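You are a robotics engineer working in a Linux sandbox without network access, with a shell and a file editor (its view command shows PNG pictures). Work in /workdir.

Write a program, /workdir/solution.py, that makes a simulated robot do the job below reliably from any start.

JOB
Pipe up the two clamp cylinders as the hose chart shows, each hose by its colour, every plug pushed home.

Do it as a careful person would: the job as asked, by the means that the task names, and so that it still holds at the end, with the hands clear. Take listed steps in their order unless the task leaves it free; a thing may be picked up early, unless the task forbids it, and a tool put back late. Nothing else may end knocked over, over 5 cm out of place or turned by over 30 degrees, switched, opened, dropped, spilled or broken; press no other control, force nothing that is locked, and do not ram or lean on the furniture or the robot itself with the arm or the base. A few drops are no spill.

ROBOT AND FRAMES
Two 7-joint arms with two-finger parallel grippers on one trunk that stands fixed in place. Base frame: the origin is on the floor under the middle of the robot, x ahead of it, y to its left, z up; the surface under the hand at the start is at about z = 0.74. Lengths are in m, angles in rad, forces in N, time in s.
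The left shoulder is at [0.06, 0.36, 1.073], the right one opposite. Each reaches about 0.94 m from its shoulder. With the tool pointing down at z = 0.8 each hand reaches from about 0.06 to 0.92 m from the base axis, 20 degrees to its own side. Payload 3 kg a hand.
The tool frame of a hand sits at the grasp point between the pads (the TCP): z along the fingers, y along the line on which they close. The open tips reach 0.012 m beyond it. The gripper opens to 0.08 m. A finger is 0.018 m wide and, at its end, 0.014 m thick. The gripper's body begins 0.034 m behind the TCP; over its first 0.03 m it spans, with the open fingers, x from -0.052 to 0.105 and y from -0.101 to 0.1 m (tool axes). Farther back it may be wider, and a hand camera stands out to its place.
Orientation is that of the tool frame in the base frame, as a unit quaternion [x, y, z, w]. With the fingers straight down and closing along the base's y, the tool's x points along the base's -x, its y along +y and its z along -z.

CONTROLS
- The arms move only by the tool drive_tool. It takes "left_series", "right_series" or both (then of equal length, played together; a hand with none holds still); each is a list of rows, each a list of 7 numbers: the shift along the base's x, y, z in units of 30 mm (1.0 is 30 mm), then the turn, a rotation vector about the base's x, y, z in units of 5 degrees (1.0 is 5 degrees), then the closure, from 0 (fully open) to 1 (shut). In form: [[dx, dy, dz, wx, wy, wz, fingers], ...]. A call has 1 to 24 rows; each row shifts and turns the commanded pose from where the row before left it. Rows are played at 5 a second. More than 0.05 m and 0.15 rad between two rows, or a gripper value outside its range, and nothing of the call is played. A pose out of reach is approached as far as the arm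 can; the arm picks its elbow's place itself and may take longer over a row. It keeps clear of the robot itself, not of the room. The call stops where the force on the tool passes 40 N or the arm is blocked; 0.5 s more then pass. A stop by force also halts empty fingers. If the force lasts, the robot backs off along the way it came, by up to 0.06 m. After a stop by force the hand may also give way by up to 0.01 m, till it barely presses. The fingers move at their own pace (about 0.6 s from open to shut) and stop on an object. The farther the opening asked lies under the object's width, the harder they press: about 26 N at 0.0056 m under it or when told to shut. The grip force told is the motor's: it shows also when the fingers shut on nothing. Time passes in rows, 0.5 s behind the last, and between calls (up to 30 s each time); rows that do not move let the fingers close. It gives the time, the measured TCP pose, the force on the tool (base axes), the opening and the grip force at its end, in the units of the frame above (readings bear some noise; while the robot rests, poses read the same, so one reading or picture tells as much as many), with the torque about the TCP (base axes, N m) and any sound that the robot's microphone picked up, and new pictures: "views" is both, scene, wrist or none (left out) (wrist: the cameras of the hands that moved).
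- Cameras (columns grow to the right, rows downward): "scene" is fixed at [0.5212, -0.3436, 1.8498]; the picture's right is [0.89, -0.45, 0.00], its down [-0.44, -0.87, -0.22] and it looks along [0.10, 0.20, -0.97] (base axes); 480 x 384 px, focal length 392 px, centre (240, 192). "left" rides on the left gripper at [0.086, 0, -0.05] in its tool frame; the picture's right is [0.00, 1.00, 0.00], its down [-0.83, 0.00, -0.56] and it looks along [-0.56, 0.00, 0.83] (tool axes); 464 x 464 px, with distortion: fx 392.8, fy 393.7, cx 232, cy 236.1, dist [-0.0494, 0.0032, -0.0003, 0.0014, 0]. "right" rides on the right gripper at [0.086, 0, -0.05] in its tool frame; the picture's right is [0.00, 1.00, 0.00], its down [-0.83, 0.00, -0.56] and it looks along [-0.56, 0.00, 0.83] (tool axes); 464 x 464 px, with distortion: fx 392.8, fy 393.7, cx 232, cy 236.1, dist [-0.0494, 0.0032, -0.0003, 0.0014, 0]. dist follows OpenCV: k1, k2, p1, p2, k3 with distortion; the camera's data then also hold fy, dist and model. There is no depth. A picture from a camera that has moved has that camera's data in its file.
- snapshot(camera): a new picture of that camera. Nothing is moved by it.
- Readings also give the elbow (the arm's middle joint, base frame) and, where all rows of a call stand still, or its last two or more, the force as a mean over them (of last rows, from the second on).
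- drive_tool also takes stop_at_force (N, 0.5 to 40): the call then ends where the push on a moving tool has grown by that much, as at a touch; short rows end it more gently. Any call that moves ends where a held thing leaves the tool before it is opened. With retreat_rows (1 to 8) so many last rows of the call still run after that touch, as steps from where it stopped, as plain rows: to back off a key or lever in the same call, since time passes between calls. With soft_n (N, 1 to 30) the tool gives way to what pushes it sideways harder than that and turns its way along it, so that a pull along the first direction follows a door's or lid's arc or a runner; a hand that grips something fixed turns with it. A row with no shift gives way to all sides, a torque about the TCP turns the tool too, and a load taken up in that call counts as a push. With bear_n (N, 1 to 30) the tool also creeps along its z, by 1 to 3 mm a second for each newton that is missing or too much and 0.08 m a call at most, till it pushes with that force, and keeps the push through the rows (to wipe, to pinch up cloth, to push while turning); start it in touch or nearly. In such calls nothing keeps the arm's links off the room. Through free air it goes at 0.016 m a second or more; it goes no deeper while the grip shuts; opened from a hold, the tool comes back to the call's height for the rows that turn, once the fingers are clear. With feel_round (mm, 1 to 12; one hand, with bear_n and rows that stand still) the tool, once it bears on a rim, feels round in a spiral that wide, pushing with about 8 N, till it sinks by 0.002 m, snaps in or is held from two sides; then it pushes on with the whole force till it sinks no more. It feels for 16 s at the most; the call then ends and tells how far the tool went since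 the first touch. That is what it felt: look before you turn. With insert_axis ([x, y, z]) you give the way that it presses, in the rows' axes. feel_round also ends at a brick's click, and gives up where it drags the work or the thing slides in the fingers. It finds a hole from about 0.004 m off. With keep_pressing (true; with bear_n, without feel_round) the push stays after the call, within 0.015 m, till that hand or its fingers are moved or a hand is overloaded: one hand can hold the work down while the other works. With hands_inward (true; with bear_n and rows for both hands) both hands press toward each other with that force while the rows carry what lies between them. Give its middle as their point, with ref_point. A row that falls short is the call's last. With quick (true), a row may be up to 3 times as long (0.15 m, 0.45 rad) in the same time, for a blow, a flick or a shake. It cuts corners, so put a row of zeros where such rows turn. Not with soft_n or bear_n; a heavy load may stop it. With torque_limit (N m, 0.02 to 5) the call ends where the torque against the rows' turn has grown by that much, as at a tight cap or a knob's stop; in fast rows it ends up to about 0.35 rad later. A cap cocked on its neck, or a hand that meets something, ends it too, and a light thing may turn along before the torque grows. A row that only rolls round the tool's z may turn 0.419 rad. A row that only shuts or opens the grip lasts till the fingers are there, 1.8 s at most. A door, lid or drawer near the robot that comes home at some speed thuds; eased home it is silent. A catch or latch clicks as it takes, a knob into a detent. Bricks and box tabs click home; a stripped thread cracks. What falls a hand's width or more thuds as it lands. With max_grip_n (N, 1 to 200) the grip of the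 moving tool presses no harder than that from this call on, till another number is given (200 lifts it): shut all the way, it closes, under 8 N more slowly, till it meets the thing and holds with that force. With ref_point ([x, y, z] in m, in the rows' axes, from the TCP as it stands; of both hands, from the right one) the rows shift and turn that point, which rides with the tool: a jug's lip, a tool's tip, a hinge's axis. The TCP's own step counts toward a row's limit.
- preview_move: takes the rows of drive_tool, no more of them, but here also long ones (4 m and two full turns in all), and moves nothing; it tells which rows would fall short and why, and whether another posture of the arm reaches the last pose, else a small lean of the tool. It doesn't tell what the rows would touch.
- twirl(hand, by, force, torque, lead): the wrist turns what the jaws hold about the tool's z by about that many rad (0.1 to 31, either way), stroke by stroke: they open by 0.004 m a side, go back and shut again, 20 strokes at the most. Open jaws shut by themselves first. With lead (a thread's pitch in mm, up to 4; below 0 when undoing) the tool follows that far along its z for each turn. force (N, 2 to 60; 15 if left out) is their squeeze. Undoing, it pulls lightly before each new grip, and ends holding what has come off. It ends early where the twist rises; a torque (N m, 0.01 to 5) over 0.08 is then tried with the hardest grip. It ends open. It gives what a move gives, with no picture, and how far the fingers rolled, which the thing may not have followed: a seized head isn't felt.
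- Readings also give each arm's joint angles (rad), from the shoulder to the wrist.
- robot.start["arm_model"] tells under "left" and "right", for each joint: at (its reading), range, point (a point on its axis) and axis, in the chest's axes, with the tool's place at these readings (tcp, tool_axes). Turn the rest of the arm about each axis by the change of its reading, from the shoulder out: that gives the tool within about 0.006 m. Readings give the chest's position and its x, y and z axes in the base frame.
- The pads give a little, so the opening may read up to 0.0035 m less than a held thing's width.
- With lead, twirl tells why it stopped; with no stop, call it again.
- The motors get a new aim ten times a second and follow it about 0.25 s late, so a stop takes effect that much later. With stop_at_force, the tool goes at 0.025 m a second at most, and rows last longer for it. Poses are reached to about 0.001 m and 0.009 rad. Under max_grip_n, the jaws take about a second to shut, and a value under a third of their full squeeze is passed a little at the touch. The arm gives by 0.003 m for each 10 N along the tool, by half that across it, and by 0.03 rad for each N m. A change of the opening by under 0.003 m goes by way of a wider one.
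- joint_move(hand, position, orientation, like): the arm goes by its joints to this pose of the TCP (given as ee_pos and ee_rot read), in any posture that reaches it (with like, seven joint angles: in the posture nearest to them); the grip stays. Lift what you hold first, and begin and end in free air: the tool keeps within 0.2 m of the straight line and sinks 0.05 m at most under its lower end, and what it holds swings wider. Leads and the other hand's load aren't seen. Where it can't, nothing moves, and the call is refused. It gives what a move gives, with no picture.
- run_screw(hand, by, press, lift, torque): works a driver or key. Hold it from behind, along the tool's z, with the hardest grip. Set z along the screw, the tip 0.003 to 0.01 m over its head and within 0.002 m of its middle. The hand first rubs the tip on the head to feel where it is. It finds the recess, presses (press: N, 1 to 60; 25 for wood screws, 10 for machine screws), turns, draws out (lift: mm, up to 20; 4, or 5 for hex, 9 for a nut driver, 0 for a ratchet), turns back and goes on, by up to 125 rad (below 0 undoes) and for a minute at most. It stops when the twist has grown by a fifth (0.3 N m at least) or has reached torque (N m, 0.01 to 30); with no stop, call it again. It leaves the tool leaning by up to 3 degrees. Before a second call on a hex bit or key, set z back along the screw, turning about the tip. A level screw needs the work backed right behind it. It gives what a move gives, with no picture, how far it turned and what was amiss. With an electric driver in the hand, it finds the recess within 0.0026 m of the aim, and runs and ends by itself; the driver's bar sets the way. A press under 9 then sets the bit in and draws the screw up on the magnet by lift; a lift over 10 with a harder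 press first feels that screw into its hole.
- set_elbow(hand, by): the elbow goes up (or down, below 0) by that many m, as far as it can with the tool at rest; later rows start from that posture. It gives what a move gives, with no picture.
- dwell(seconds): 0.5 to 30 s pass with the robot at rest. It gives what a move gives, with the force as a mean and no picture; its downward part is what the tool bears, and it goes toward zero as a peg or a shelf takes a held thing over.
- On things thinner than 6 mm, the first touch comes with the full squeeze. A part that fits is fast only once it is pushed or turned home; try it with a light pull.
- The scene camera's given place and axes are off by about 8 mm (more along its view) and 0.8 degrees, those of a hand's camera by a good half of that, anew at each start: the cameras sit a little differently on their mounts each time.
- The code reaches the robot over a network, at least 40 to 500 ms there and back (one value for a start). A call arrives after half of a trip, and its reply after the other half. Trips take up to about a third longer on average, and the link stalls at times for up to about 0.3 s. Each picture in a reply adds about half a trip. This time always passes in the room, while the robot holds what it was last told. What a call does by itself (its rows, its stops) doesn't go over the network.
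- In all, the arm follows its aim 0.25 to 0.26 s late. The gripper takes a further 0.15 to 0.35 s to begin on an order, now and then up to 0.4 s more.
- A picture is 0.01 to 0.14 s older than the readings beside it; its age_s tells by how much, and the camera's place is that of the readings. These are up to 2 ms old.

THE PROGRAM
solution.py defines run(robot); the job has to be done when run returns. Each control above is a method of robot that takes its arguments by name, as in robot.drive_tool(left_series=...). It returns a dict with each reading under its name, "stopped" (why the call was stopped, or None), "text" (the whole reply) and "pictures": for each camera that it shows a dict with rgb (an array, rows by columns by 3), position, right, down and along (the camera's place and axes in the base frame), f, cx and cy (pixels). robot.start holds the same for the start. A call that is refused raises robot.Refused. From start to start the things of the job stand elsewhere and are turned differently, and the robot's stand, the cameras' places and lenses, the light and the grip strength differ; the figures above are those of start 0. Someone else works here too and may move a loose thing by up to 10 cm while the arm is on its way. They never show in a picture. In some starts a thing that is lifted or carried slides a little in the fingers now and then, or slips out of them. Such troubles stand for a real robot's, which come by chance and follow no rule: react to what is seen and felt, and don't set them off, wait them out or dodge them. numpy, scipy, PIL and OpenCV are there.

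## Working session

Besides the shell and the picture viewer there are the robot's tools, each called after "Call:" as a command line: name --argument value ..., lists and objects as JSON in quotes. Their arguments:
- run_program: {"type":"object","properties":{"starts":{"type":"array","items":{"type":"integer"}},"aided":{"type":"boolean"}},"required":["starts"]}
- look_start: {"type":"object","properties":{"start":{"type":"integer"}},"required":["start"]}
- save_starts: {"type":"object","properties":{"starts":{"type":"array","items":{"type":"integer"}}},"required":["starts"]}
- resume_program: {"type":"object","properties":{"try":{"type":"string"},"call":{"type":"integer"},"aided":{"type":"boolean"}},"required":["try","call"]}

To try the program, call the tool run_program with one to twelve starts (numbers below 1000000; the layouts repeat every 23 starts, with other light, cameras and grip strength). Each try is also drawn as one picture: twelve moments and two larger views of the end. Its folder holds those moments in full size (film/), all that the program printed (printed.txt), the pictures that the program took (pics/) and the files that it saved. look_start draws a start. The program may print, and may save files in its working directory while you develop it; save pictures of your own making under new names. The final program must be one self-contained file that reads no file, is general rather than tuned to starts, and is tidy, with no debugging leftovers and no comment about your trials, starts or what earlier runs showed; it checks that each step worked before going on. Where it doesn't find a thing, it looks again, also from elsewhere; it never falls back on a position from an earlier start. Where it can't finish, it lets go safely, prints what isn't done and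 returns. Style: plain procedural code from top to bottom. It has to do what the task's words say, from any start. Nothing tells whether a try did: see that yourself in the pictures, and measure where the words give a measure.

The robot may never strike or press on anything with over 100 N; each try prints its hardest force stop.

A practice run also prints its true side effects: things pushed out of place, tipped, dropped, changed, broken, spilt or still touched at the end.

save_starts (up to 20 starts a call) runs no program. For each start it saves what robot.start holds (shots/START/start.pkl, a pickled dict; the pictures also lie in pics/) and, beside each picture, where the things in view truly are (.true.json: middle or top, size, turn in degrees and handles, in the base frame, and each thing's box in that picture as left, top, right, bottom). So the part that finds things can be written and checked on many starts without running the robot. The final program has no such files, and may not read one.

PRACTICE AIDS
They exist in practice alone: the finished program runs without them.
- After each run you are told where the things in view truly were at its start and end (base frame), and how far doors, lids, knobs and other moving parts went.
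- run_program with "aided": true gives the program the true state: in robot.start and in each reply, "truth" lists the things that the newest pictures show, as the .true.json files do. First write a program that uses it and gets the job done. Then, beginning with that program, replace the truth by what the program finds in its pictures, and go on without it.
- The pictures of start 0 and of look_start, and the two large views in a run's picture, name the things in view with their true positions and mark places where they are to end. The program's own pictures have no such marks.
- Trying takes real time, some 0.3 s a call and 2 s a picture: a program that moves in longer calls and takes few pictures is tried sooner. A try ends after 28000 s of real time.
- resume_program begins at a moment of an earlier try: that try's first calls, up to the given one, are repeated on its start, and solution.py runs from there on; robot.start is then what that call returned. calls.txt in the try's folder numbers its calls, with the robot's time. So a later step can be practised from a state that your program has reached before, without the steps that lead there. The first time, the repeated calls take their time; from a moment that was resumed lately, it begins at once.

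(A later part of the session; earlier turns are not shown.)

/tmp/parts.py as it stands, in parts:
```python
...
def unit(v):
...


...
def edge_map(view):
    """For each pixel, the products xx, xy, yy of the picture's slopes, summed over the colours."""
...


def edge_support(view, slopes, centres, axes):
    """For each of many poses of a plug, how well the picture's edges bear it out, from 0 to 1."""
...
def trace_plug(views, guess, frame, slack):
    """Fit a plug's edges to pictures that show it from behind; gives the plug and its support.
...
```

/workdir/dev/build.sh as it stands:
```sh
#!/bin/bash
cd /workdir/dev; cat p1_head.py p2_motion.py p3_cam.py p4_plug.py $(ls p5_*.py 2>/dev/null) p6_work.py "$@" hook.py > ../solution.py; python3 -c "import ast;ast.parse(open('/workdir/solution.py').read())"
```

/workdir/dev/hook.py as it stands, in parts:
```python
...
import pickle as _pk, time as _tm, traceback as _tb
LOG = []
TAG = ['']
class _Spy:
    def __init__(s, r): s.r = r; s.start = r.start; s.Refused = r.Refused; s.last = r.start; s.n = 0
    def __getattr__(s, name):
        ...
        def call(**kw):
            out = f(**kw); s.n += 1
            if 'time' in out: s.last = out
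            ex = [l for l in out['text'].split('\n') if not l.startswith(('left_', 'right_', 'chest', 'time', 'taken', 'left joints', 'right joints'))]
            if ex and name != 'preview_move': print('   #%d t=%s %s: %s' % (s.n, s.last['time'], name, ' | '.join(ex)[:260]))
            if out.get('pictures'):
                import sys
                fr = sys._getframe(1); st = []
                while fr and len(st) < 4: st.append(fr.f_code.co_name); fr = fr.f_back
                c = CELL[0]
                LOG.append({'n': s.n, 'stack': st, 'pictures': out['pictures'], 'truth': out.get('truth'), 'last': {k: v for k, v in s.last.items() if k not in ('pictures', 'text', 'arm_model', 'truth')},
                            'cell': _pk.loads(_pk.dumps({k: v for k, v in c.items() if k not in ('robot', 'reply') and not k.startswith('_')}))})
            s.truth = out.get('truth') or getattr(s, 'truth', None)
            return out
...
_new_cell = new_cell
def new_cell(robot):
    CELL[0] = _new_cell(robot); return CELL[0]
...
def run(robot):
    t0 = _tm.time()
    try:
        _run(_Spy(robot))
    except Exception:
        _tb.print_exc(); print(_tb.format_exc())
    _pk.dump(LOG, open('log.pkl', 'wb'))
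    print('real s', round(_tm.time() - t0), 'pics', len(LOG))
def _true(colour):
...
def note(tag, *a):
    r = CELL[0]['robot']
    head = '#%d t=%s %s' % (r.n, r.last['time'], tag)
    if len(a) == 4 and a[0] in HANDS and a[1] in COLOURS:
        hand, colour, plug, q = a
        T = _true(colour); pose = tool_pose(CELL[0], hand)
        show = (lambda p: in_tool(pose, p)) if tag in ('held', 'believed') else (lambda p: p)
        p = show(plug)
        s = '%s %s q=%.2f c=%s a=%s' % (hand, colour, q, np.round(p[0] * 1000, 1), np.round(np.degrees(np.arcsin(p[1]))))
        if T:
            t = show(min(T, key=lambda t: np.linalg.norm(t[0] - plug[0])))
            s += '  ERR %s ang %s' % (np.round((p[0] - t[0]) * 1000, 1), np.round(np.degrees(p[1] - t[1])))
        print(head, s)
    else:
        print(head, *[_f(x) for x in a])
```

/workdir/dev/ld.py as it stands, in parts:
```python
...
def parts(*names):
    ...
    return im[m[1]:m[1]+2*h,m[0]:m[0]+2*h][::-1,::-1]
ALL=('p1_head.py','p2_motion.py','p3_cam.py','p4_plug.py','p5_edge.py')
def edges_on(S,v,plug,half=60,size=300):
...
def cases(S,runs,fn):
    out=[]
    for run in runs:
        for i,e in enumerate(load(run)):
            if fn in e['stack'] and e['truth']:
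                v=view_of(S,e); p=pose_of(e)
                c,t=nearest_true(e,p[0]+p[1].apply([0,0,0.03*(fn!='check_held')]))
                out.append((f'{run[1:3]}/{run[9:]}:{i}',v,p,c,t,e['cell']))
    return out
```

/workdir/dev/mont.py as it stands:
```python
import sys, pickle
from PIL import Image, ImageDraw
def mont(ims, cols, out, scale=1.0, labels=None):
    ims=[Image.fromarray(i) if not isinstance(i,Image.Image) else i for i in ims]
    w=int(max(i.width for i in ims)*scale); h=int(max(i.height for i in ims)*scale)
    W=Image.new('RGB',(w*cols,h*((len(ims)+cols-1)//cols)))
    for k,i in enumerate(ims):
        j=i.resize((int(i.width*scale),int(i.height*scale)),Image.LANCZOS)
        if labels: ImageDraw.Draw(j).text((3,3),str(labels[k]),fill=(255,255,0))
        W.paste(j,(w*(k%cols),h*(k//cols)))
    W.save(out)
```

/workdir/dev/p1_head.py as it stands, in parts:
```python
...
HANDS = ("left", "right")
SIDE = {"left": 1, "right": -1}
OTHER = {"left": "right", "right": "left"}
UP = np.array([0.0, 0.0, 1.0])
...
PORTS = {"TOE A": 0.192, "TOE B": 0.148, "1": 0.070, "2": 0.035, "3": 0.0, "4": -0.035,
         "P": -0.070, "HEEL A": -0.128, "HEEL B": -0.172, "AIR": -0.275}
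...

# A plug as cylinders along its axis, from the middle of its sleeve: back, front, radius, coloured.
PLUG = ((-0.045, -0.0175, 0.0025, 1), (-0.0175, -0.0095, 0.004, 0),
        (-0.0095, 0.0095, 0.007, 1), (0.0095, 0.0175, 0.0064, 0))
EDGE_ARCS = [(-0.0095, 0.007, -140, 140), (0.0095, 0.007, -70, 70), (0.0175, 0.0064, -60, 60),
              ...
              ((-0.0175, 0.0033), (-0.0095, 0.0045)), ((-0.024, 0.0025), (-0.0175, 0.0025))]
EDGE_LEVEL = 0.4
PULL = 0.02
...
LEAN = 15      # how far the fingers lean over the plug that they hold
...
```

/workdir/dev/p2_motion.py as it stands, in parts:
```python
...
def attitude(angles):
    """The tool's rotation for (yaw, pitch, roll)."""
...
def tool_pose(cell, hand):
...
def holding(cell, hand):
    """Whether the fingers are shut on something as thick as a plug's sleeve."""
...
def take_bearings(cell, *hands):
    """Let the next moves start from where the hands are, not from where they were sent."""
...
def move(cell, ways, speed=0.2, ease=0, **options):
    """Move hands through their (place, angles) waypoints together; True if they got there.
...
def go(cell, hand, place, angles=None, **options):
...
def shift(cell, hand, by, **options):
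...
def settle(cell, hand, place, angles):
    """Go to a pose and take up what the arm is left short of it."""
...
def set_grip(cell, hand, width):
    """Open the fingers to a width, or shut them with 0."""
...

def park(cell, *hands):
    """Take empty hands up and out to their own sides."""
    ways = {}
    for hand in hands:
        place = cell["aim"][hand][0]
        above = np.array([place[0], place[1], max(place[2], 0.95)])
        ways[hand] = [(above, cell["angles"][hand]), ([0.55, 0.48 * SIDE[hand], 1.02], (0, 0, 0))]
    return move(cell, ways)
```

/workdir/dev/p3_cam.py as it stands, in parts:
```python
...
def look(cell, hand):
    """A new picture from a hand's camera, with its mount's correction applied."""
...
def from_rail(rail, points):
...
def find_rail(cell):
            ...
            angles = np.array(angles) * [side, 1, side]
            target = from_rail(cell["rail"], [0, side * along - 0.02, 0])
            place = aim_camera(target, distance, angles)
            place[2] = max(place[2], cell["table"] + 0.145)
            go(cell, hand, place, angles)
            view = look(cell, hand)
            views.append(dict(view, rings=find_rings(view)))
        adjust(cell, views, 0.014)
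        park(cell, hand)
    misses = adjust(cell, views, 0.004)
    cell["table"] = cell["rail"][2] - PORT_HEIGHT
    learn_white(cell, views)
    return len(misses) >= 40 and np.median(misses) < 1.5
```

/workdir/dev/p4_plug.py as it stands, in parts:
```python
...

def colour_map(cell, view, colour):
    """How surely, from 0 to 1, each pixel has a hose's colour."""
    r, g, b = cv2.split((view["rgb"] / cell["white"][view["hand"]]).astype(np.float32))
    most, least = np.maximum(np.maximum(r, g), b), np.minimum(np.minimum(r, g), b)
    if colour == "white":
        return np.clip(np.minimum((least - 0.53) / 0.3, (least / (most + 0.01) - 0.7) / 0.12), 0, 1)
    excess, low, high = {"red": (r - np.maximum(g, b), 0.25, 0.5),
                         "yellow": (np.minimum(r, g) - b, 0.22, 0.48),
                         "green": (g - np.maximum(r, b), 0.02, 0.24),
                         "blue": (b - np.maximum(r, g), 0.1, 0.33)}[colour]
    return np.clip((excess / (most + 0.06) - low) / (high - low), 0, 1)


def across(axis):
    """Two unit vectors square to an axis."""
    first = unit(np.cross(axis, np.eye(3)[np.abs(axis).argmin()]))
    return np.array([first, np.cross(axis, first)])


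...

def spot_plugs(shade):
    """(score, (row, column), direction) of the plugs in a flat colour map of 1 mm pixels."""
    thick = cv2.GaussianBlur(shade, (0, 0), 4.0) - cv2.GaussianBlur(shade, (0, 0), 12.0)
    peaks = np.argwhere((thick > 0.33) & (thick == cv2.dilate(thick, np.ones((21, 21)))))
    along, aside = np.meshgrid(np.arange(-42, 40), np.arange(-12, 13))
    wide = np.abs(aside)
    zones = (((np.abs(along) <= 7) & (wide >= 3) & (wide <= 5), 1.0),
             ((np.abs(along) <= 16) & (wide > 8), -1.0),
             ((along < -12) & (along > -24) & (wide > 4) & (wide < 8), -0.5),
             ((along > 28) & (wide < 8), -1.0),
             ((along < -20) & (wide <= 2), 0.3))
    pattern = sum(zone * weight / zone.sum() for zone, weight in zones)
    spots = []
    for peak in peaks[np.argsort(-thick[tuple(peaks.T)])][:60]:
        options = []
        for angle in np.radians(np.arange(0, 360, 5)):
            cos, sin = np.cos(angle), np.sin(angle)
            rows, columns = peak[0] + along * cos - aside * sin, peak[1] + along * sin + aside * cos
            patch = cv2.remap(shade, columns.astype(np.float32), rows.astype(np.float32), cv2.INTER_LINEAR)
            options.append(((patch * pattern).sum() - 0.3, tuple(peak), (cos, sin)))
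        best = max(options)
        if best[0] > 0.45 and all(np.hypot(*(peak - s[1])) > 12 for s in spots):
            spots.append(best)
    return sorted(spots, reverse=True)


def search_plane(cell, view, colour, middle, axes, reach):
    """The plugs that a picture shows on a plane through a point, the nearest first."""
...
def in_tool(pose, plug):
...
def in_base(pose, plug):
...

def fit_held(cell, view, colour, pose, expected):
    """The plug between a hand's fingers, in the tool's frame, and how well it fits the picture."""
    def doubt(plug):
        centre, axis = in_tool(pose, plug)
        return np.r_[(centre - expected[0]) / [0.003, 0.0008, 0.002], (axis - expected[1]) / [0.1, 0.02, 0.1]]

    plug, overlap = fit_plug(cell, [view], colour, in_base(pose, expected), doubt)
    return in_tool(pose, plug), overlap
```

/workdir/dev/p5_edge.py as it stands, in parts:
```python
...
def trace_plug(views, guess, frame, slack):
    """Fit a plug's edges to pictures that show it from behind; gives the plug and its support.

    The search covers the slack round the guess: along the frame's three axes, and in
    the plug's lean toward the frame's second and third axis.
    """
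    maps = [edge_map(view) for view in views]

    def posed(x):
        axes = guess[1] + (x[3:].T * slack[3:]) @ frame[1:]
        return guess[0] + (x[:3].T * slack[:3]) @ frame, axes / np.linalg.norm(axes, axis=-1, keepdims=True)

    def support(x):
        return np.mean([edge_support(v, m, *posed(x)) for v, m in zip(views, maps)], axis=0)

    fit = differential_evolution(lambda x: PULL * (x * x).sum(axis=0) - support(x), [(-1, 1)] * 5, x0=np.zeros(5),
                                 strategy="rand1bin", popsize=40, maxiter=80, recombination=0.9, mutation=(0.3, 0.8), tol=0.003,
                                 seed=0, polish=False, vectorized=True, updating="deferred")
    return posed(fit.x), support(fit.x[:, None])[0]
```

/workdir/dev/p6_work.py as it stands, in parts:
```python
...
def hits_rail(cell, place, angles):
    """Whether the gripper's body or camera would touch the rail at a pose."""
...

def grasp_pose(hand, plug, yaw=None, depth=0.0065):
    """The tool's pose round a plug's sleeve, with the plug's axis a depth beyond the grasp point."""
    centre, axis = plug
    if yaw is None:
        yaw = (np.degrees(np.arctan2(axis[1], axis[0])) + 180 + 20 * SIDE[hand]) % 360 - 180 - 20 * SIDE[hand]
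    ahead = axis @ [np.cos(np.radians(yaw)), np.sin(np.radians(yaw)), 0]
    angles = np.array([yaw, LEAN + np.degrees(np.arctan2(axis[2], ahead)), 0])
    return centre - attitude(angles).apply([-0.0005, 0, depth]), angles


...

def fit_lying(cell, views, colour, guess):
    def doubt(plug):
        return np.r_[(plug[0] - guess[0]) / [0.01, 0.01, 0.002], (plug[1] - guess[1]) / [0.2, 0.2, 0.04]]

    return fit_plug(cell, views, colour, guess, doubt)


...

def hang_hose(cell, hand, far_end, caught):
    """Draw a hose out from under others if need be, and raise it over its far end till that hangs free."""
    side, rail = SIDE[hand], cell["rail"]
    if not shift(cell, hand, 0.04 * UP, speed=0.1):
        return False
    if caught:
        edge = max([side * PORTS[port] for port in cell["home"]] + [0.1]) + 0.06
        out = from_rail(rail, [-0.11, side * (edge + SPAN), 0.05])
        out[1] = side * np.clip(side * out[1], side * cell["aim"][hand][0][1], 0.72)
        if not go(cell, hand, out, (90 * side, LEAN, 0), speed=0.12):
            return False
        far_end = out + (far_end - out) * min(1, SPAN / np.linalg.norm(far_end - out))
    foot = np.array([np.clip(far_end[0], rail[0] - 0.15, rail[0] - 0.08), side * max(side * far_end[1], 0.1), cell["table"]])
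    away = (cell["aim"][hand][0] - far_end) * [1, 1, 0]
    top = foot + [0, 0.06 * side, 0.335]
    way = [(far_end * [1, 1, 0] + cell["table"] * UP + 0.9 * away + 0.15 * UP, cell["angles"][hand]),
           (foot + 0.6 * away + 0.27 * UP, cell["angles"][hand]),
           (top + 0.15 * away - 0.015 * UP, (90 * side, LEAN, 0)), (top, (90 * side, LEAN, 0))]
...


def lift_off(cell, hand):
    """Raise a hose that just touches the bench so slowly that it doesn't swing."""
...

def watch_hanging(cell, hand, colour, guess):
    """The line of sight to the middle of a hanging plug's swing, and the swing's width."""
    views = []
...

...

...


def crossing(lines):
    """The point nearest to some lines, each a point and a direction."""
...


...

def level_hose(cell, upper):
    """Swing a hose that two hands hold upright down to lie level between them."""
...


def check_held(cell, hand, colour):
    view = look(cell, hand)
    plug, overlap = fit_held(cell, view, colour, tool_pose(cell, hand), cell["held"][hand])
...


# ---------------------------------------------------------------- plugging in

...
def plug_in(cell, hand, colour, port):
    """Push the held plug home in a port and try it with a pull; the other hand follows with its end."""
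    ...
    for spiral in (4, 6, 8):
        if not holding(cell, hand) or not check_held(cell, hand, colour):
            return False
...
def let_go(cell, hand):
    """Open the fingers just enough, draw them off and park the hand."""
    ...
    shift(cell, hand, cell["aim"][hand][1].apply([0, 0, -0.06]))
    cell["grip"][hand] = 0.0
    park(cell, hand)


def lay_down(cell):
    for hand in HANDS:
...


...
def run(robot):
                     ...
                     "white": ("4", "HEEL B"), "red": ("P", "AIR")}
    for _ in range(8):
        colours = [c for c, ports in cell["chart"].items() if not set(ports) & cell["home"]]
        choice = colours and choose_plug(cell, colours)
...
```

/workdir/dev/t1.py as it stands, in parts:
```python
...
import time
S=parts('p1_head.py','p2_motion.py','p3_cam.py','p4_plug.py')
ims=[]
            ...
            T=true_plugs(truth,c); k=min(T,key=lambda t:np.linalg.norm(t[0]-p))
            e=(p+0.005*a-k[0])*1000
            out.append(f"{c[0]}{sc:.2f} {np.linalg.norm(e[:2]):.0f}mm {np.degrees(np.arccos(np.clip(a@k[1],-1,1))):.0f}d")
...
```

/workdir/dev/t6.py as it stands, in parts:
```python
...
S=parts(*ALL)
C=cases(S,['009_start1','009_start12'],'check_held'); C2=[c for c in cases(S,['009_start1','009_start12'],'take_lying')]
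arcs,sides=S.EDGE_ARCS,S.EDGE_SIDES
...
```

View /workdir/v/a.png

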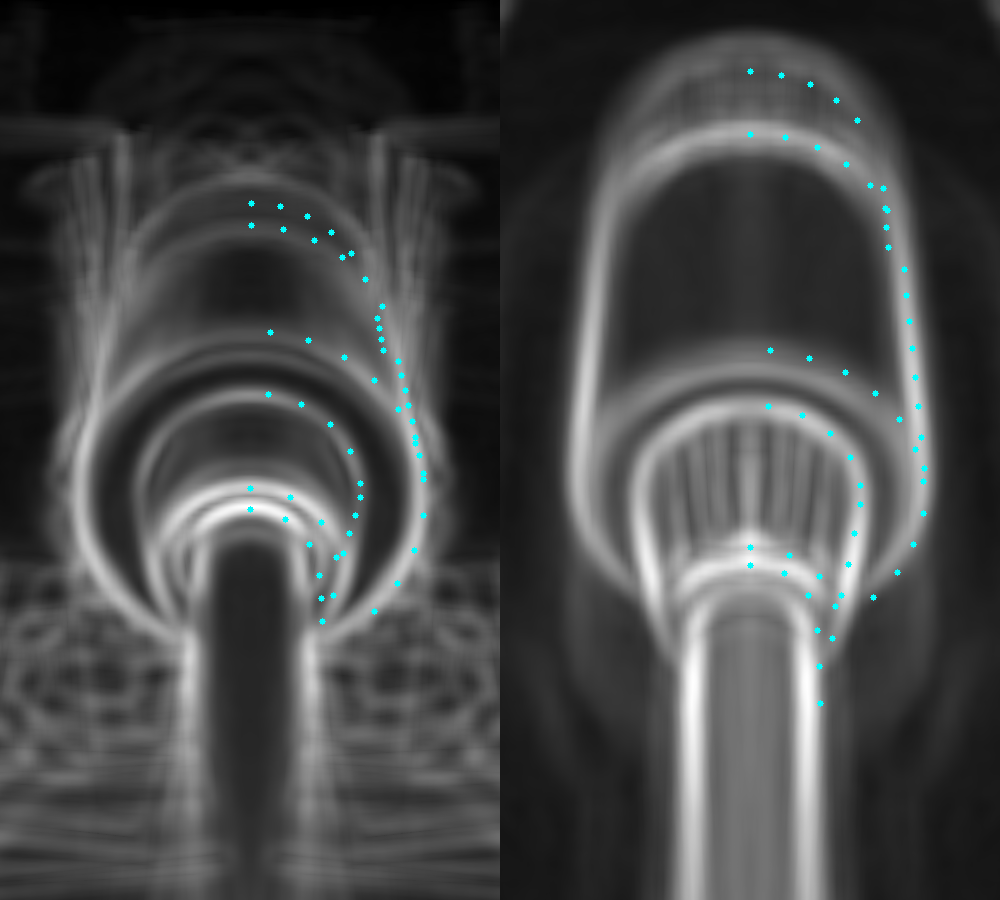

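```bash
cd /workdir/dev; cat > t7.py <<'EOF'
from ld import *
from scipy.optimize import minimize
S=parts(*ALL)
C=cases(S,['009_start1','009_start12'],'check_held')+cases(S,['009_start1','009_start12'],'take_lying')[1::2]
def setp(p):
    p=p/1000
    S.EDGE_ARCS=[(p[0],0.007,75,140),(p[0],0.007,-140,-75),(-0.0095,p[1],-70,70),(p[2],0.007,-65,65),(p[3],p[4],-60,60),(-0.0095,p[5],-90,90),(p[6],p[7],-120,120),(p[6],p[8],-80,80)]
    S.EDGE_SIDES=[((p[0],0.007),(0.0095,0.007)),((0.0095,p[4]),(0.0175,p[4])),((p[6],p[7]),(-0.0095,p[5])),((-0.024,p[8]),(p[6],p[8]))]
p=np.array([-8.7,6.3,9.7,18.2,6.9,4.5,-17.7,3.5,2.25])
M=[S.edge_map(c[1]) for c in C]
for it in range(2):
    setp(p); P=[]
    for name,v,pose,c,t,cell in C:
        ray=S.unit(t[0]-v['place']); asd=S.unit(np.cross(ray,t[1])); F=np.array([ray,asd,np.cross(ray,asd)])
        P.append(S.trace_plug([v],t,F,np.array([1e-5,0.0012,0.0012,0.02,0.02]))[0])
    def f(q):
        setp(q); return -np.mean([S.edge_support(c[1],m,pl[0][None],pl[1][None])[0] for c,m,pl in zip(C,M,P)])
    for k in range(len(p)):
        ds=np.arange(-0.6,0.61,0.1); vals=[f(p+d*np.eye(len(p))[k]) for d in ds]; p[k]+=ds[np.argmin(vals)]
    print(np.round(p,2),f(p))
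EOF
python3 t7.py
```

```text
[ -8.1    6.4    9.2   18.2    6.9    4.5  -17.7    3.5    1.95] -0.48075128
[ -8.1    6.4    9.    18.2    6.9    4.5  -17.7    3.5    1.95] -0.48590323
```

```bash
cd /workdir/dev; python3 - <<'EOF'
s=open('p1_head.py').read()
old=s[s.index("EDGE_ARCS"):s.index("EDGE_LEVEL")]
s=s.replace(old,'''# Its edges as seen from behind: arcs (along, radius, from and to in degrees) and side lines.
EDGE_ARCS = [(-0.0082, 0.007, 75, 140), (-0.0082, 0.007, -140, -75), (-0.0095, 0.0064, -70, 70),
             (0.0092, 0.007, -65, 65), (0.0182, 0.0069, -60, 60), (-0.0095, 0.0045, -90, 90),
             (-0.0177, 0.0035, -120, 120), (-0.0177, 0.002, -80, 80)]
EDGE_SIDES = [((-0.0082, 0.007), (0.0175, 0.007)), ((-0.0177, 0.0035), (-0.0095, 0.0045)),
              ((-0.024, 0.002), (-0.0177, 0.002))]
''')
s=s.replace("(0.0095, 0.0175, 0.0064, 0)","(0.0095, 0.018, 0.0069, 0)").replace("(-0.045, -0.0175, 0.0025, 1)","(-0.045, -0.0175, 0.0023, 1)")
open('p1_head.py','w').write(s)
EOF
python3 t5.py 009_start1 009_start12
```

```text
09/1:35 right blue 0.52 [ 0.2 -0.5 -0.  -1.7  6.4 -1.3  3.1] 0.58
09/1:111 right yellow 0.47 [1.9 0.8 0.6 0.2 4.7 0.9 2.9] 0.55
09/12:36 right green 0.45 [-0.6  0.  -0.3 -0.4 -3.9 -0.2 -2.2] 0.85
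09/12:37 left green 0.52 [-1.3  0.3 -2.2 -0.9 -8.7 -0.1 -6.3] 1.01
09/12:55 right blue 0.5 [-0.2  0.1 -0.2 -0.3  4.9 -0.   2.2] 0.7
09/12:85 left red 0.55 [-0.2  0.3 -0.7 -0.3 -5.8  0.2 -3.4] 0.57
09/12:118 right yellow 0.47 [ 0.6 -0.1  2.4  0.1  4.6 -0.1  4.6] 0.63
09/12:127 left yellow 0.45 [ 2.   1.5 -1.5 -4.6  9.7 -0.8  3.1] 0.77
30 along,side,up | yaw,pitch | tip side,up
median [0.7 0.1 0.5 0.1 0.4 0.  1. ] std [1.1 0.5 0.9 1.  3.5 0.6 2. ]
```

```bash
cd /workdir/dev; cat > t8.py <<'EOF'
from ld import *
S=parts(*ALL)
rng=np.random.default_rng(0)
runs=sys.argv[1:]
C=cases(S,runs,'take_lying'); E=[]
for (n,v1,p1,c,t,cell),(n2,v2,p2,c2,t2,_) in zip(C[::2],C[1::2]):
    t=t2; g=(t[0]+rng.uniform(-1,1,3)*0.002,S.unit(t[1]+rng.uniform(-1,1,3)*[.05,.05,0]))
    side=S.unit(np.cross(S.UP,g[1])); F=np.array([g[1],side,np.cross(g[1],side)])
    pl,q=S.trace_plug([v1,v2],g,F,np.array([0.005,0.003,0.005,0.12,0.12]))
    e=np.r_[F@(pl[0]-t[0])*1000,np.degrees(F[1:]@(pl[1]-t[1]))]; E.append(e)
    print(n,c2,round(q,2),np.round(e,1),round(1000*(pl[0][2]-cell['table']),1))
print(np.round(np.mean(E,0),1),np.round(np.std(E,0),1))
C=cases(S,runs,'watch_hanging'); E=[]
for k in range(0,len(C),8):
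    (n,v1,p1,c,t,cell),(n2,v2,p2,c2,t2,_)=C[k+3],C[k+7]
    t=t2; g=(t[0]+rng.uniform(-1,1,3)*0.002,-S.UP)
    F=np.array([[0,0,-1],[1,0,0],[0,1,0.]])
    pl,q=S.trace_plug([v1,v2],g,F,np.array([0.006,0.003,0.005,0.3,0.3]))
    e=np.r_[F@(pl[0]-t[0])*1000,np.degrees(F[1:]@(pl[1]-t[1]))]; E.append(e)
    print(n,c2,round(q,2),np.round(e,1),np.round(t[0],3))
print(np.round(np.mean(E,0),1),np.round(np.std(E,0),1))
EOF
python3 t8.py 009_start1 009_start12
```

```text
09/1:24 blue 0.57 [ 0.3  0.8 -0.9 -0.1 -0.6] 5.8
09/1:44 green 0.51 [ 0.6  0.1 -1.  -0.4  0.4] 5.7
09/1:64 white 0.43 [ 0.8 -0.  -1.1  0.4  0.6] 5.6
09/1:72 yellow 0.51 [ 1.2 -0.2 -1.6 -0.6  0.1] 5.1
09/1:80 red 0.56 [ 0.5  0.3 -0.4  0.2 -0.7] 6.3
09/1:100 yellow 0.58 [ 0.9  0.3 -0.9  0.1 -0.2] 5.9
09/1:120 white 0.43 [ 0.5  0.1 -0.8  0.2  0.5] 5.9
09/1:128 white 0.44 [ 0.7 -0.1 -0.9  0.4  0.7] 5.9
09/12:24 green 0.53 [-0.1  0.4 -0.9  0.  -0.4] 5.8
09/12:44 blue 0.59 [-0.1  0.2 -0.6  0.4 -0.3] 6.1
09/12:64 white 0.45 [ 0.8 -0.1 -1.1 -0.2  0.7] 5.6
09/12:72 red 0.57 [-0.2  0.6 -0.7  0.5 -0.7] 6.0
09/12:92 white 0.54 [ 0.8 -0.1 -0.5  0.1  0. ] 6.3
09/12:100 yellow 0.53 [ 0.5 -0.1 -1.2 -0.1  0.2] 5.6
09/12:108 white 0.45 [ 1.  -0.  -1.4  0.6  1.2] 5.4
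09/12:116 yellow 0.57 [-1.1  0.2 -0.7 -0.5 -0.6] 6.0
[ 0.5  0.1 -0.9  0.1  0.1] [0.6 0.3 0.3 0.4 0.6]
09/1:30 blue 0.53 [ 1.3  0.3 -0.7  2.   5.6] [0.641 0.103 0.844]
09/1:50 green 0.47 [1.6 0.1 0.2 2.1 4.5] [0.64  0.101 0.845]
09/1:86 red 0.5 [ 1.  -0.1 -0.4  2.3  6.2] [0.64  0.103 0.845]
09/1:106 yellow 0.52 [-0.2  0.2 -0.4  1.8  6.2] [0.641 0.103 0.846]
09/12:30 green 0.5 [-0.4  0.5 -1.6  1.6  7.3] [0.642 0.101 0.845]
09/12:50 blue 0.54 [-0.3  0.5 -0.2  1.6  6.9] [0.641 0.101 0.845]
09/12:78 red 0.53 [-0.5 -0.4 -1.3  2.2  5.9] [0.64  0.103 0.845]
09/12:122 yellow 0.53 [ -0.   -0.1   1.8   1.4 -18.2] [ 0.642 -0.13   0.84 ]
[ 0.3  0.1 -0.3  1.9  3.1] [0.8 0.3 1.  0.3 8.1]
```

```bash
cd /workdir/dev; cp p4_plug.py old_p4.py; python3 - <<'EOF'
s=open('p4_plug.py').read()
s=s[:s.index("def across(")]+s[s.index("def spot_plugs("):s.index("def fit_held(")].rstrip()+"\n"
s=s.replace('''def colour_map(cell, view, colour):
    """How surely, from 0 to 1, each pixel has a hose's colour."""''','''def colour_map(cell, view, colour):
    """How surely, from 0 to 1, each pixel has a hose's colour; white may be bright, or grey in shade."""''')
s=s.replace('''        return np.clip(np.minimum((least - 0.53) / 0.3, (least / (most + 0.01) - 0.7) / 0.12), 0, 1)
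''','''        pale = least / (most + 0.01)
        return np.clip(np.maximum(np.minimum((least - 0.53) / 0.3, (pale - 0.7) / 0.12),
                                  np.minimum((least - 0.33) / 0.15, (pale - 0.83) / 0.07)), 0, 1)
''')
open('p4_plug.py','w').write(s)

s=open('p1_head.py').read()
s=s[:s.index("# A plug as cylinders")]+s[s.index("# Its edges"):]
open('p1_head.py','w').write(s)

s=open('p2_motion.py').read()
s=s[:s.index("def park(")]+'''def park(cell, *hands):
    """Open the hands on their way up and out to their own sides, and unwind an arm that got twisted."""
    ways = {}
    for hand in hands:
        place = cell["aim"][hand][0]
        above = np.array([place[0], place[1], max(place[2], 0.95)])
        ways[hand] = [(above, cell["angles"][hand]), ([0.55, 0.48 * SIDE[hand], 1.02], (0, 0, 0))]
    move(cell, ways)
    for hand in hands:
        posture = cell["robot"].start[hand + "_joint angles"]
        if np.abs(np.subtract(cell["reply"][hand + "_joint angles"], posture)).max() > 0.9:
            note("unwind", hand, cell["reply"][hand + "_joint angles"])
            try:
                cell["reply"] = cell["robot"].joint_move(hand=hand, position=ways[hand][-1][0], like=list(posture),
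                                                         orientation=attitude((0, 0, 0)).as_quat().tolist())
            except cell["robot"].Refused:
                continue
            take_bearings(cell, hand)
        if cell["grip"][hand] > 0:
            set_grip(cell, hand, 0.08)
'''
open('p2_motion.py','w').write(s)

s=open('p6_work.py').read()
a=s.index("def fit_lying("); b=s.index("def hang_hose(")
s=s[:a]+'''def sight_frame(view, plug):
    """Axes along the line of sight to a plug, across the plug, and along it in the picture."""
    sight = unit(plug[0] - view["place"])
    aside = unit(np.cross(sight, plug[1]))
    return np.array([sight, aside, np.cross(aside, sight)])


def take_lying(cell, hand, colour, plug):
    """Look at a lying plug from two heights and grasp its sleeve."""
    cell["tried"].append(plug[0])
    cell["grip"][hand] = 1 - 0.022 / 0.08
    place, angles = grasp_pose(hand, plug)
    if not move(cell, {hand: [(place + 0.17 * UP, angles), (place + 0.09 * UP, angles)]}):
        return False
    views = [look(cell, hand)]
    found = search_plane(cell, views[0], colour, plug[0], np.eye(3)[:2], 0.03)
    if not found:
        return False
    place, angles = grasp_pose(hand, found[0])
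    if hits_rail(cell, place, angles) or not go(cell, hand, place + 0.035 * UP, angles):
        return False
    views.append(look(cell, hand))
    frame = sight_frame(views[0], found[0])
    (centre, axis), support = trace_plug(views, (found[0][0] - 0.005 * frame[0], found[0][1]), frame,
                                         [0.012, 0.003, 0.004, 0.15, 0.3])
    note("lying", hand, colour, (centre, axis), support)
    centre = centre - 0.001 * frame[0]
    centre[2] = max(centre[2], cell["table"] + 0.007)
    place, angles = grasp_pose(hand, (centre, axis))
    if support < 0.33 or hits_rail(cell, place, angles) or not settle(cell, hand, place + 0.012 * UP, angles):
        return False
    go(cell, hand, place - 0.001 * UP, speed=0.015, stop_at_force=3)
    note("touch", tool_pose(cell, hand)[0] - place)
    return tool_pose(cell, hand)[0][2] < place[2] + 0.0025 and shut_on(cell, hand, colour, (centre, axis))


def shut_on(cell, hand, colour, plug):
    """Shut the fingers on a plug and note how it sits between them."""
    set_grip(cell, hand, 0)
    centre, axis = in_tool(tool_pose(cell, hand), plug)
    cell["held"][hand] = (centre * [1, 0, 1], unit(axis * [1, 0, 1]))
    return check_held(cell, hand, colour)


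def check_held(cell, hand, colour):
    """Whether a hand holds its plug well; a picture tells its new place there if it has slid."""
    if not holding(cell, hand):
        return False
    view, pose = look(cell, hand), tool_pose(cell, hand)
    plug = in_base(pose, cell["held"][hand])
    aside = pose[1].apply([0, 1, 0])
    frame = np.array([plug[1], aside, np.cross(plug[1], aside)])
    _, unmoved = trace_plug([view], plug, frame, [0.002, 0.001, 0.001, 0.03, 0.05])
    slid, support = trace_plug([view], plug, frame, [0.012, 0.002, 0.008, 0.06, 0.4])
    note("believed", hand, colour, plug, unmoved)
    note("held", hand, colour, slid, support)
    if support > unmoved + 0.05:
        note("SLID")
        cell["held"][hand] = in_tool(pose, slid)
    return True


'''+s[b:]
s=s.replace("depth=0.0065","depth=0.007")
a=s.index("def watch_hanging("); b=s.index("def crossing(")
s=s[:a]+'''def sight_hanging(cell, view, colour, guess):
    """Where the line of sight to a hanging plug passes the height that it is expected at."""
    found = [p for p in search_plane(cell, view, colour, guess, np.eye(3)[[0, 2]], 0.09) if p[1][2] < -0.7]
    if not found:
        return None
    sight = found[0][0] - view["place"]
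    return view["place"] + sight * (guess[2] - view["place"][2]) / sight[2]


def watch_hanging(cell, hand, colour, guess):
    """A picture of a hanging plug, its place at the expected height, and how far it swings."""
    views = []
    for _ in range(4):
        views.append(look(cell, hand))
        time.sleep(0.1)
    places = [sight_hanging(cell, view, colour, guess) for view in views]
    note("sights", *places)
    if any(place is None for place in places):
        return views[0], guess, np.inf
    middle = np.argmin(np.linalg.norm(places - np.mean(places, axis=0), axis=1))
    return views[middle], places[middle], np.linalg.norm(np.ptp(places, axis=0))


'''+s[b:]
a=s.index("def crossing("); b=s.index("def level_hose(")
s=s[:a]+'''def hanging_place(cell, holder):
    """Where a hand holds a hose out to the other one, and about where its lower plug then hangs."""
    above = np.array([cell["rail"][0] - 0.125, 0.16 * SIDE[holder], cell["table"] + 0.44])
    return above, above - [0, 0.058 * SIDE[holder], 0.335]


def take_hanging(cell, holder, colour):
    """Hold a hanging hose out to the other hand, which takes its lower plug from the side."""
    hand, side = OTHER[holder], SIDE[holder]
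    above, guess = hanging_place(cell, holder)
    if not go(cell, holder, above, (90 * side, LEAN, 0), speed=0.1, ease=22):
        return False
    cell["grip"][hand] = 0.1
    place, angles = grasp_pose(hand, (guess, -UP), -90 * side, 0.004)
    back = attitude(angles).apply([0, 0, -1])
    station = place + 0.11 * back + [-0.03, 0, 0]
    if not go(cell, hand, station + [0, -0.08 * side, 0.08], angles):
        return False
    for attempt in range(5):
        if not go(cell, hand, station, angles) or not holding(cell, holder):
            return False
        far, centre, swing = watch_hanging(cell, hand, colour, guess)
        if swing > 0.004 + 0.002 * attempt:
            if not (go(cell, holder, above - 0.115 * UP, speed=0.1) and lift_off(cell, holder)
                    and go(cell, holder, above, ease=16)):
                return False
            continue
        if not go(cell, hand, grasp_pose(hand, (centre, -UP), -90 * side, 0.004)[0] + 0.04 * back):
            return False
        plug, support = trace_plug([far, look(cell, hand)], (centre, -UP), sight_frame(far, (centre, -UP)),
                                   [0.018, 0.003, 0.004, 0.35, 0.45])
        note("hanging", hand, colour, plug, support)
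        if support < 0.33:
            continue
        if not settle(cell, hand, *grasp_pose(hand, plug, -90 * side, 0.004)):
            return False
        if shut_on(cell, hand, colour, plug):
            return level_hose(cell, holder)
        set_grip(cell, hand, 0.072)
    return False


'''+s[b:]
a=s.index("def check_held(cell, hand, colour):\n    view"); b=s.index("# ---------------------------------------------------------------- plugging in")
s=s[:a]+s[b:]
s=s.replace("if not holding(cell, hand) or not check_held(cell, hand, colour):","if not check_held(cell, hand, colour):")
s=s.replace('''    cell["grip"][hand] = 0.0
    park(cell, hand)''','''    park(cell, hand)''')
a=s.index("def lay_down("); b=s.index("def new_cell(")
s=s[:a]+'''def hang_again(cell, holder):
    """Raise a held hose by one end so that it hangs again; the other hand lets go of its end."""
    hand, side = OTHER[holder], SIDE[holder]
    above, below = hanging_place(cell, holder)
    if holding(cell, hand):
        level = {h: [([above[0], 0.15 * SIDE[h], cell["table"] + 0.16], (90 * SIDE[h], LEAN, 0))] for h in HANDS}
        place, angles = grasp_pose(hand, (below + 0.004 * UP, -UP), -90 * side, 0.004)
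        level[holder].append((above, (90 * side, LEAN, 0)))
        level[hand].append((place, angles))
        move(cell, level, speed=0.15)
    if cell["aim"][hand][0][1] * SIDE[hand] < 0.4 or cell["grip"][hand] == 1:
        let_go(cell, hand)
    return holding(cell, holder) and go(cell, holder, above, (90 * side, LEAN, 0), speed=0.1)


def lay_down(cell):
    """Put a held hose back on the bench, beside the rail, and park both hands."""
    holder = next((hand for hand in HANDS if holding(cell, hand)), None)
    if holder and hang_again(cell, holder):
        side, x = SIDE[holder], cell["rail"][0] - 0.12
        angles = (90 * side, LEAN, 0)
        move(cell, {holder: [([x, 0.27 * side, cell["table"] + 0.4], angles), ([x, 0.3 * side, cell["table"] + 0.3], angles),
                             ([x, 0.55 * side, cell["table"] + 0.05], angles)]}, speed=0.1)
        shift(cell, holder, -0.035 * UP, stop_at_force=3)
    for hand in HANDS:
        if cell["grip"][hand] == 1:
            let_go(cell, hand)
    park(cell, *HANDS)


def fit_hose(cell, choice):
    colour, holder = choice["colour"], choice["hand"]
    ports = dict(zip(HANDS, sorted(cell["chart"][colour], key=PORTS.get, reverse=True)))
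    first, second = sorted(HANDS, key=lambda h: -SIDE[h] * from_rail(cell["rail"], [0, PORTS[ports[h]], 0])[1])
    if not take_lying(cell, holder, colour, choice["plug"]):
        return False
    hanging = hang_hose(cell, holder, choice["far end"], choice["caught"])
    for _ in range(4):
        if hanging and take_hanging(cell, holder, colour) and plug_in(cell, first, colour, ports[first]):
            if any(plug_in(cell, second, colour, ports[second]) for _ in range(2) if holding(cell, second)):
                return True
            note("SECOND END LOST")
            let_go(cell, second)
            return False
        holder = next((hand for hand in (second, first) if holding(cell, hand)), None)
        note("RETRY", holder)
        if holder is None:
            break
        hanging = hang_again(cell, holder)
    return False


'''+s[b:]
s=s.replace("for _ in range(8):\n        colours","for _ in range(12):\n        colours")
open('p6_work.py','w').write(s)

s=open('p5_edge.py').read()
s=s.replace("    maps = [edge_map(view) for view in views]\n","    maps, slack = [edge_map(view) for view in views], np.array(slack)\n")
open('p5_edge.py','w').write(s)

s=open('hook.py').read()
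s=s.replace("LOG = []\n","LOG = []\nDEV = []\ndef _say(*a): DEV.append(' '.join(str(x) for x in a))\n")
s=s.replace("print('   #%d t=%s %s: %s'","_say('   #%d t=%s %s: %s'").replace("        print(head, s)","        _say(head, s)").replace("        print(head, *[","        _say(head, *[")
s=s.replace("    print('real s'","    open('dev.txt', 'w').write('\\n'.join(DEV) + '\\n')\n    print('real s'")
s=s.replace("ex = [l for l in out['text'].split('\\n') if not l.startswith(('left_', 'right_', 'chest', 'time', 'taken', 'left joints', 'right joints'))]","ex = [l for l in out['text'].split('\\n') if l and not l.startswith(('left_', 'right_', 'chest', 'time', 'taken', 'left joints', 'right joints'))]")
open('hook.py','w').write(s)
EOF
cat > rep.sh <<'EOF'
#!/bin/bash
# unusual events of runs
for d in /workdir/runs/$1_start*; do echo "== $(basename $d) $(head -c 300 $d/printed.txt | tr '\n' ' ')"
grep -vE " (lying|touch|believed|held|sights|hanging|pushed|pull|choice) |force on the tool changed|heard: snap" $d/dev.txt | cut -c1-${2:-210}; done
EOF
chmod +x rep.sh; sed -i "s/S=parts('p1_head.py','p2_motion.py','p3_cam.py','p4_plug.py')/S=parts(*ALL)/; s/e=(p+0.005\*a-k\[0\])/e=(p-k[0])/" t1.py; python3 t1.py | cut -c1-260; ./build.sh
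```

```text
1 [187. 177. 167.] 2.6 y0.91 2mm 2d | y0.90 2mm 2d | b0.94 2mm 3d | b0.94 2mm 2d | g0.97 1mm 0d | g0.94 3mm 2d | w0.97 2mm 3d | w0.95 3mm 2d | w0.48 666mm 7d | r0.96 2mm 1d | r0.93 1mm 4d
9 [239. 225. 218.] 2.4 y0.96 1mm 0d | y0.90 1mm 0d | b0.95 1mm 5d | b0.90 1mm 3d | g0.97 2mm 1d | g0.85 2mm 2d | w0.93 2mm 0d | w0.93 2mm 0d | w0.49 314mm 125d | r0.94 2mm 1d | r0.81 13mm 1d
12 [197. 193. 191.] 2.2 y0.96 1mm 1d | y0.93 1mm 2d | b0.96 0mm 2d | b0.93 1mm 2d | g0.96 3mm 1d | g0.94 1mm 1d | w0.95 1mm 1d | w0.88 4mm 1d | w0.46 316mm 84d | r0.96 2mm 1d | r0.94 2mm 4d
13 [176. 166. 162.] 2.1 y0.95 1mm 0d | y0.93 2mm 0d | b0.95 2mm 1d | b0.85 0mm 1d | b0.60 442mm 106d | b0.59 476mm 89d | g0.99 2mm 0d | g0.97 2mm 0d | w0.95 1mm 3d | w0.91 1mm 2d | r0.93 0mm 1d | r0.84 2mm 0d
14 [164. 159. 162.] 2.1 y0.93 2mm 2d | y0.91 1mm 2d | b0.98 1mm 1d | b0.97 3mm 1d | g0.96 1mm 1d | g0.93 1mm 4d | w0.92 2mm 3d | w0.88 4mm 2d | r0.96 0mm 0d | r0.80 3mm 0d
20 [170. 152. 141.] 2.3 y0.88 2mm 2d | y0.85 2mm 2d | b0.96 1mm 1d | b0.95 3mm 1d | g0.96 2mm 1d | g0.96 2mm 1d | w0.97 1mm 3d | w0.95 2mm 2d | w0.69 648mm 8d | w0.67 652mm 87d | w0.49 304mm 17d | r0.97 3mm 2d | r0.92 0mm 2d | r0.54 317mm 177d
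```

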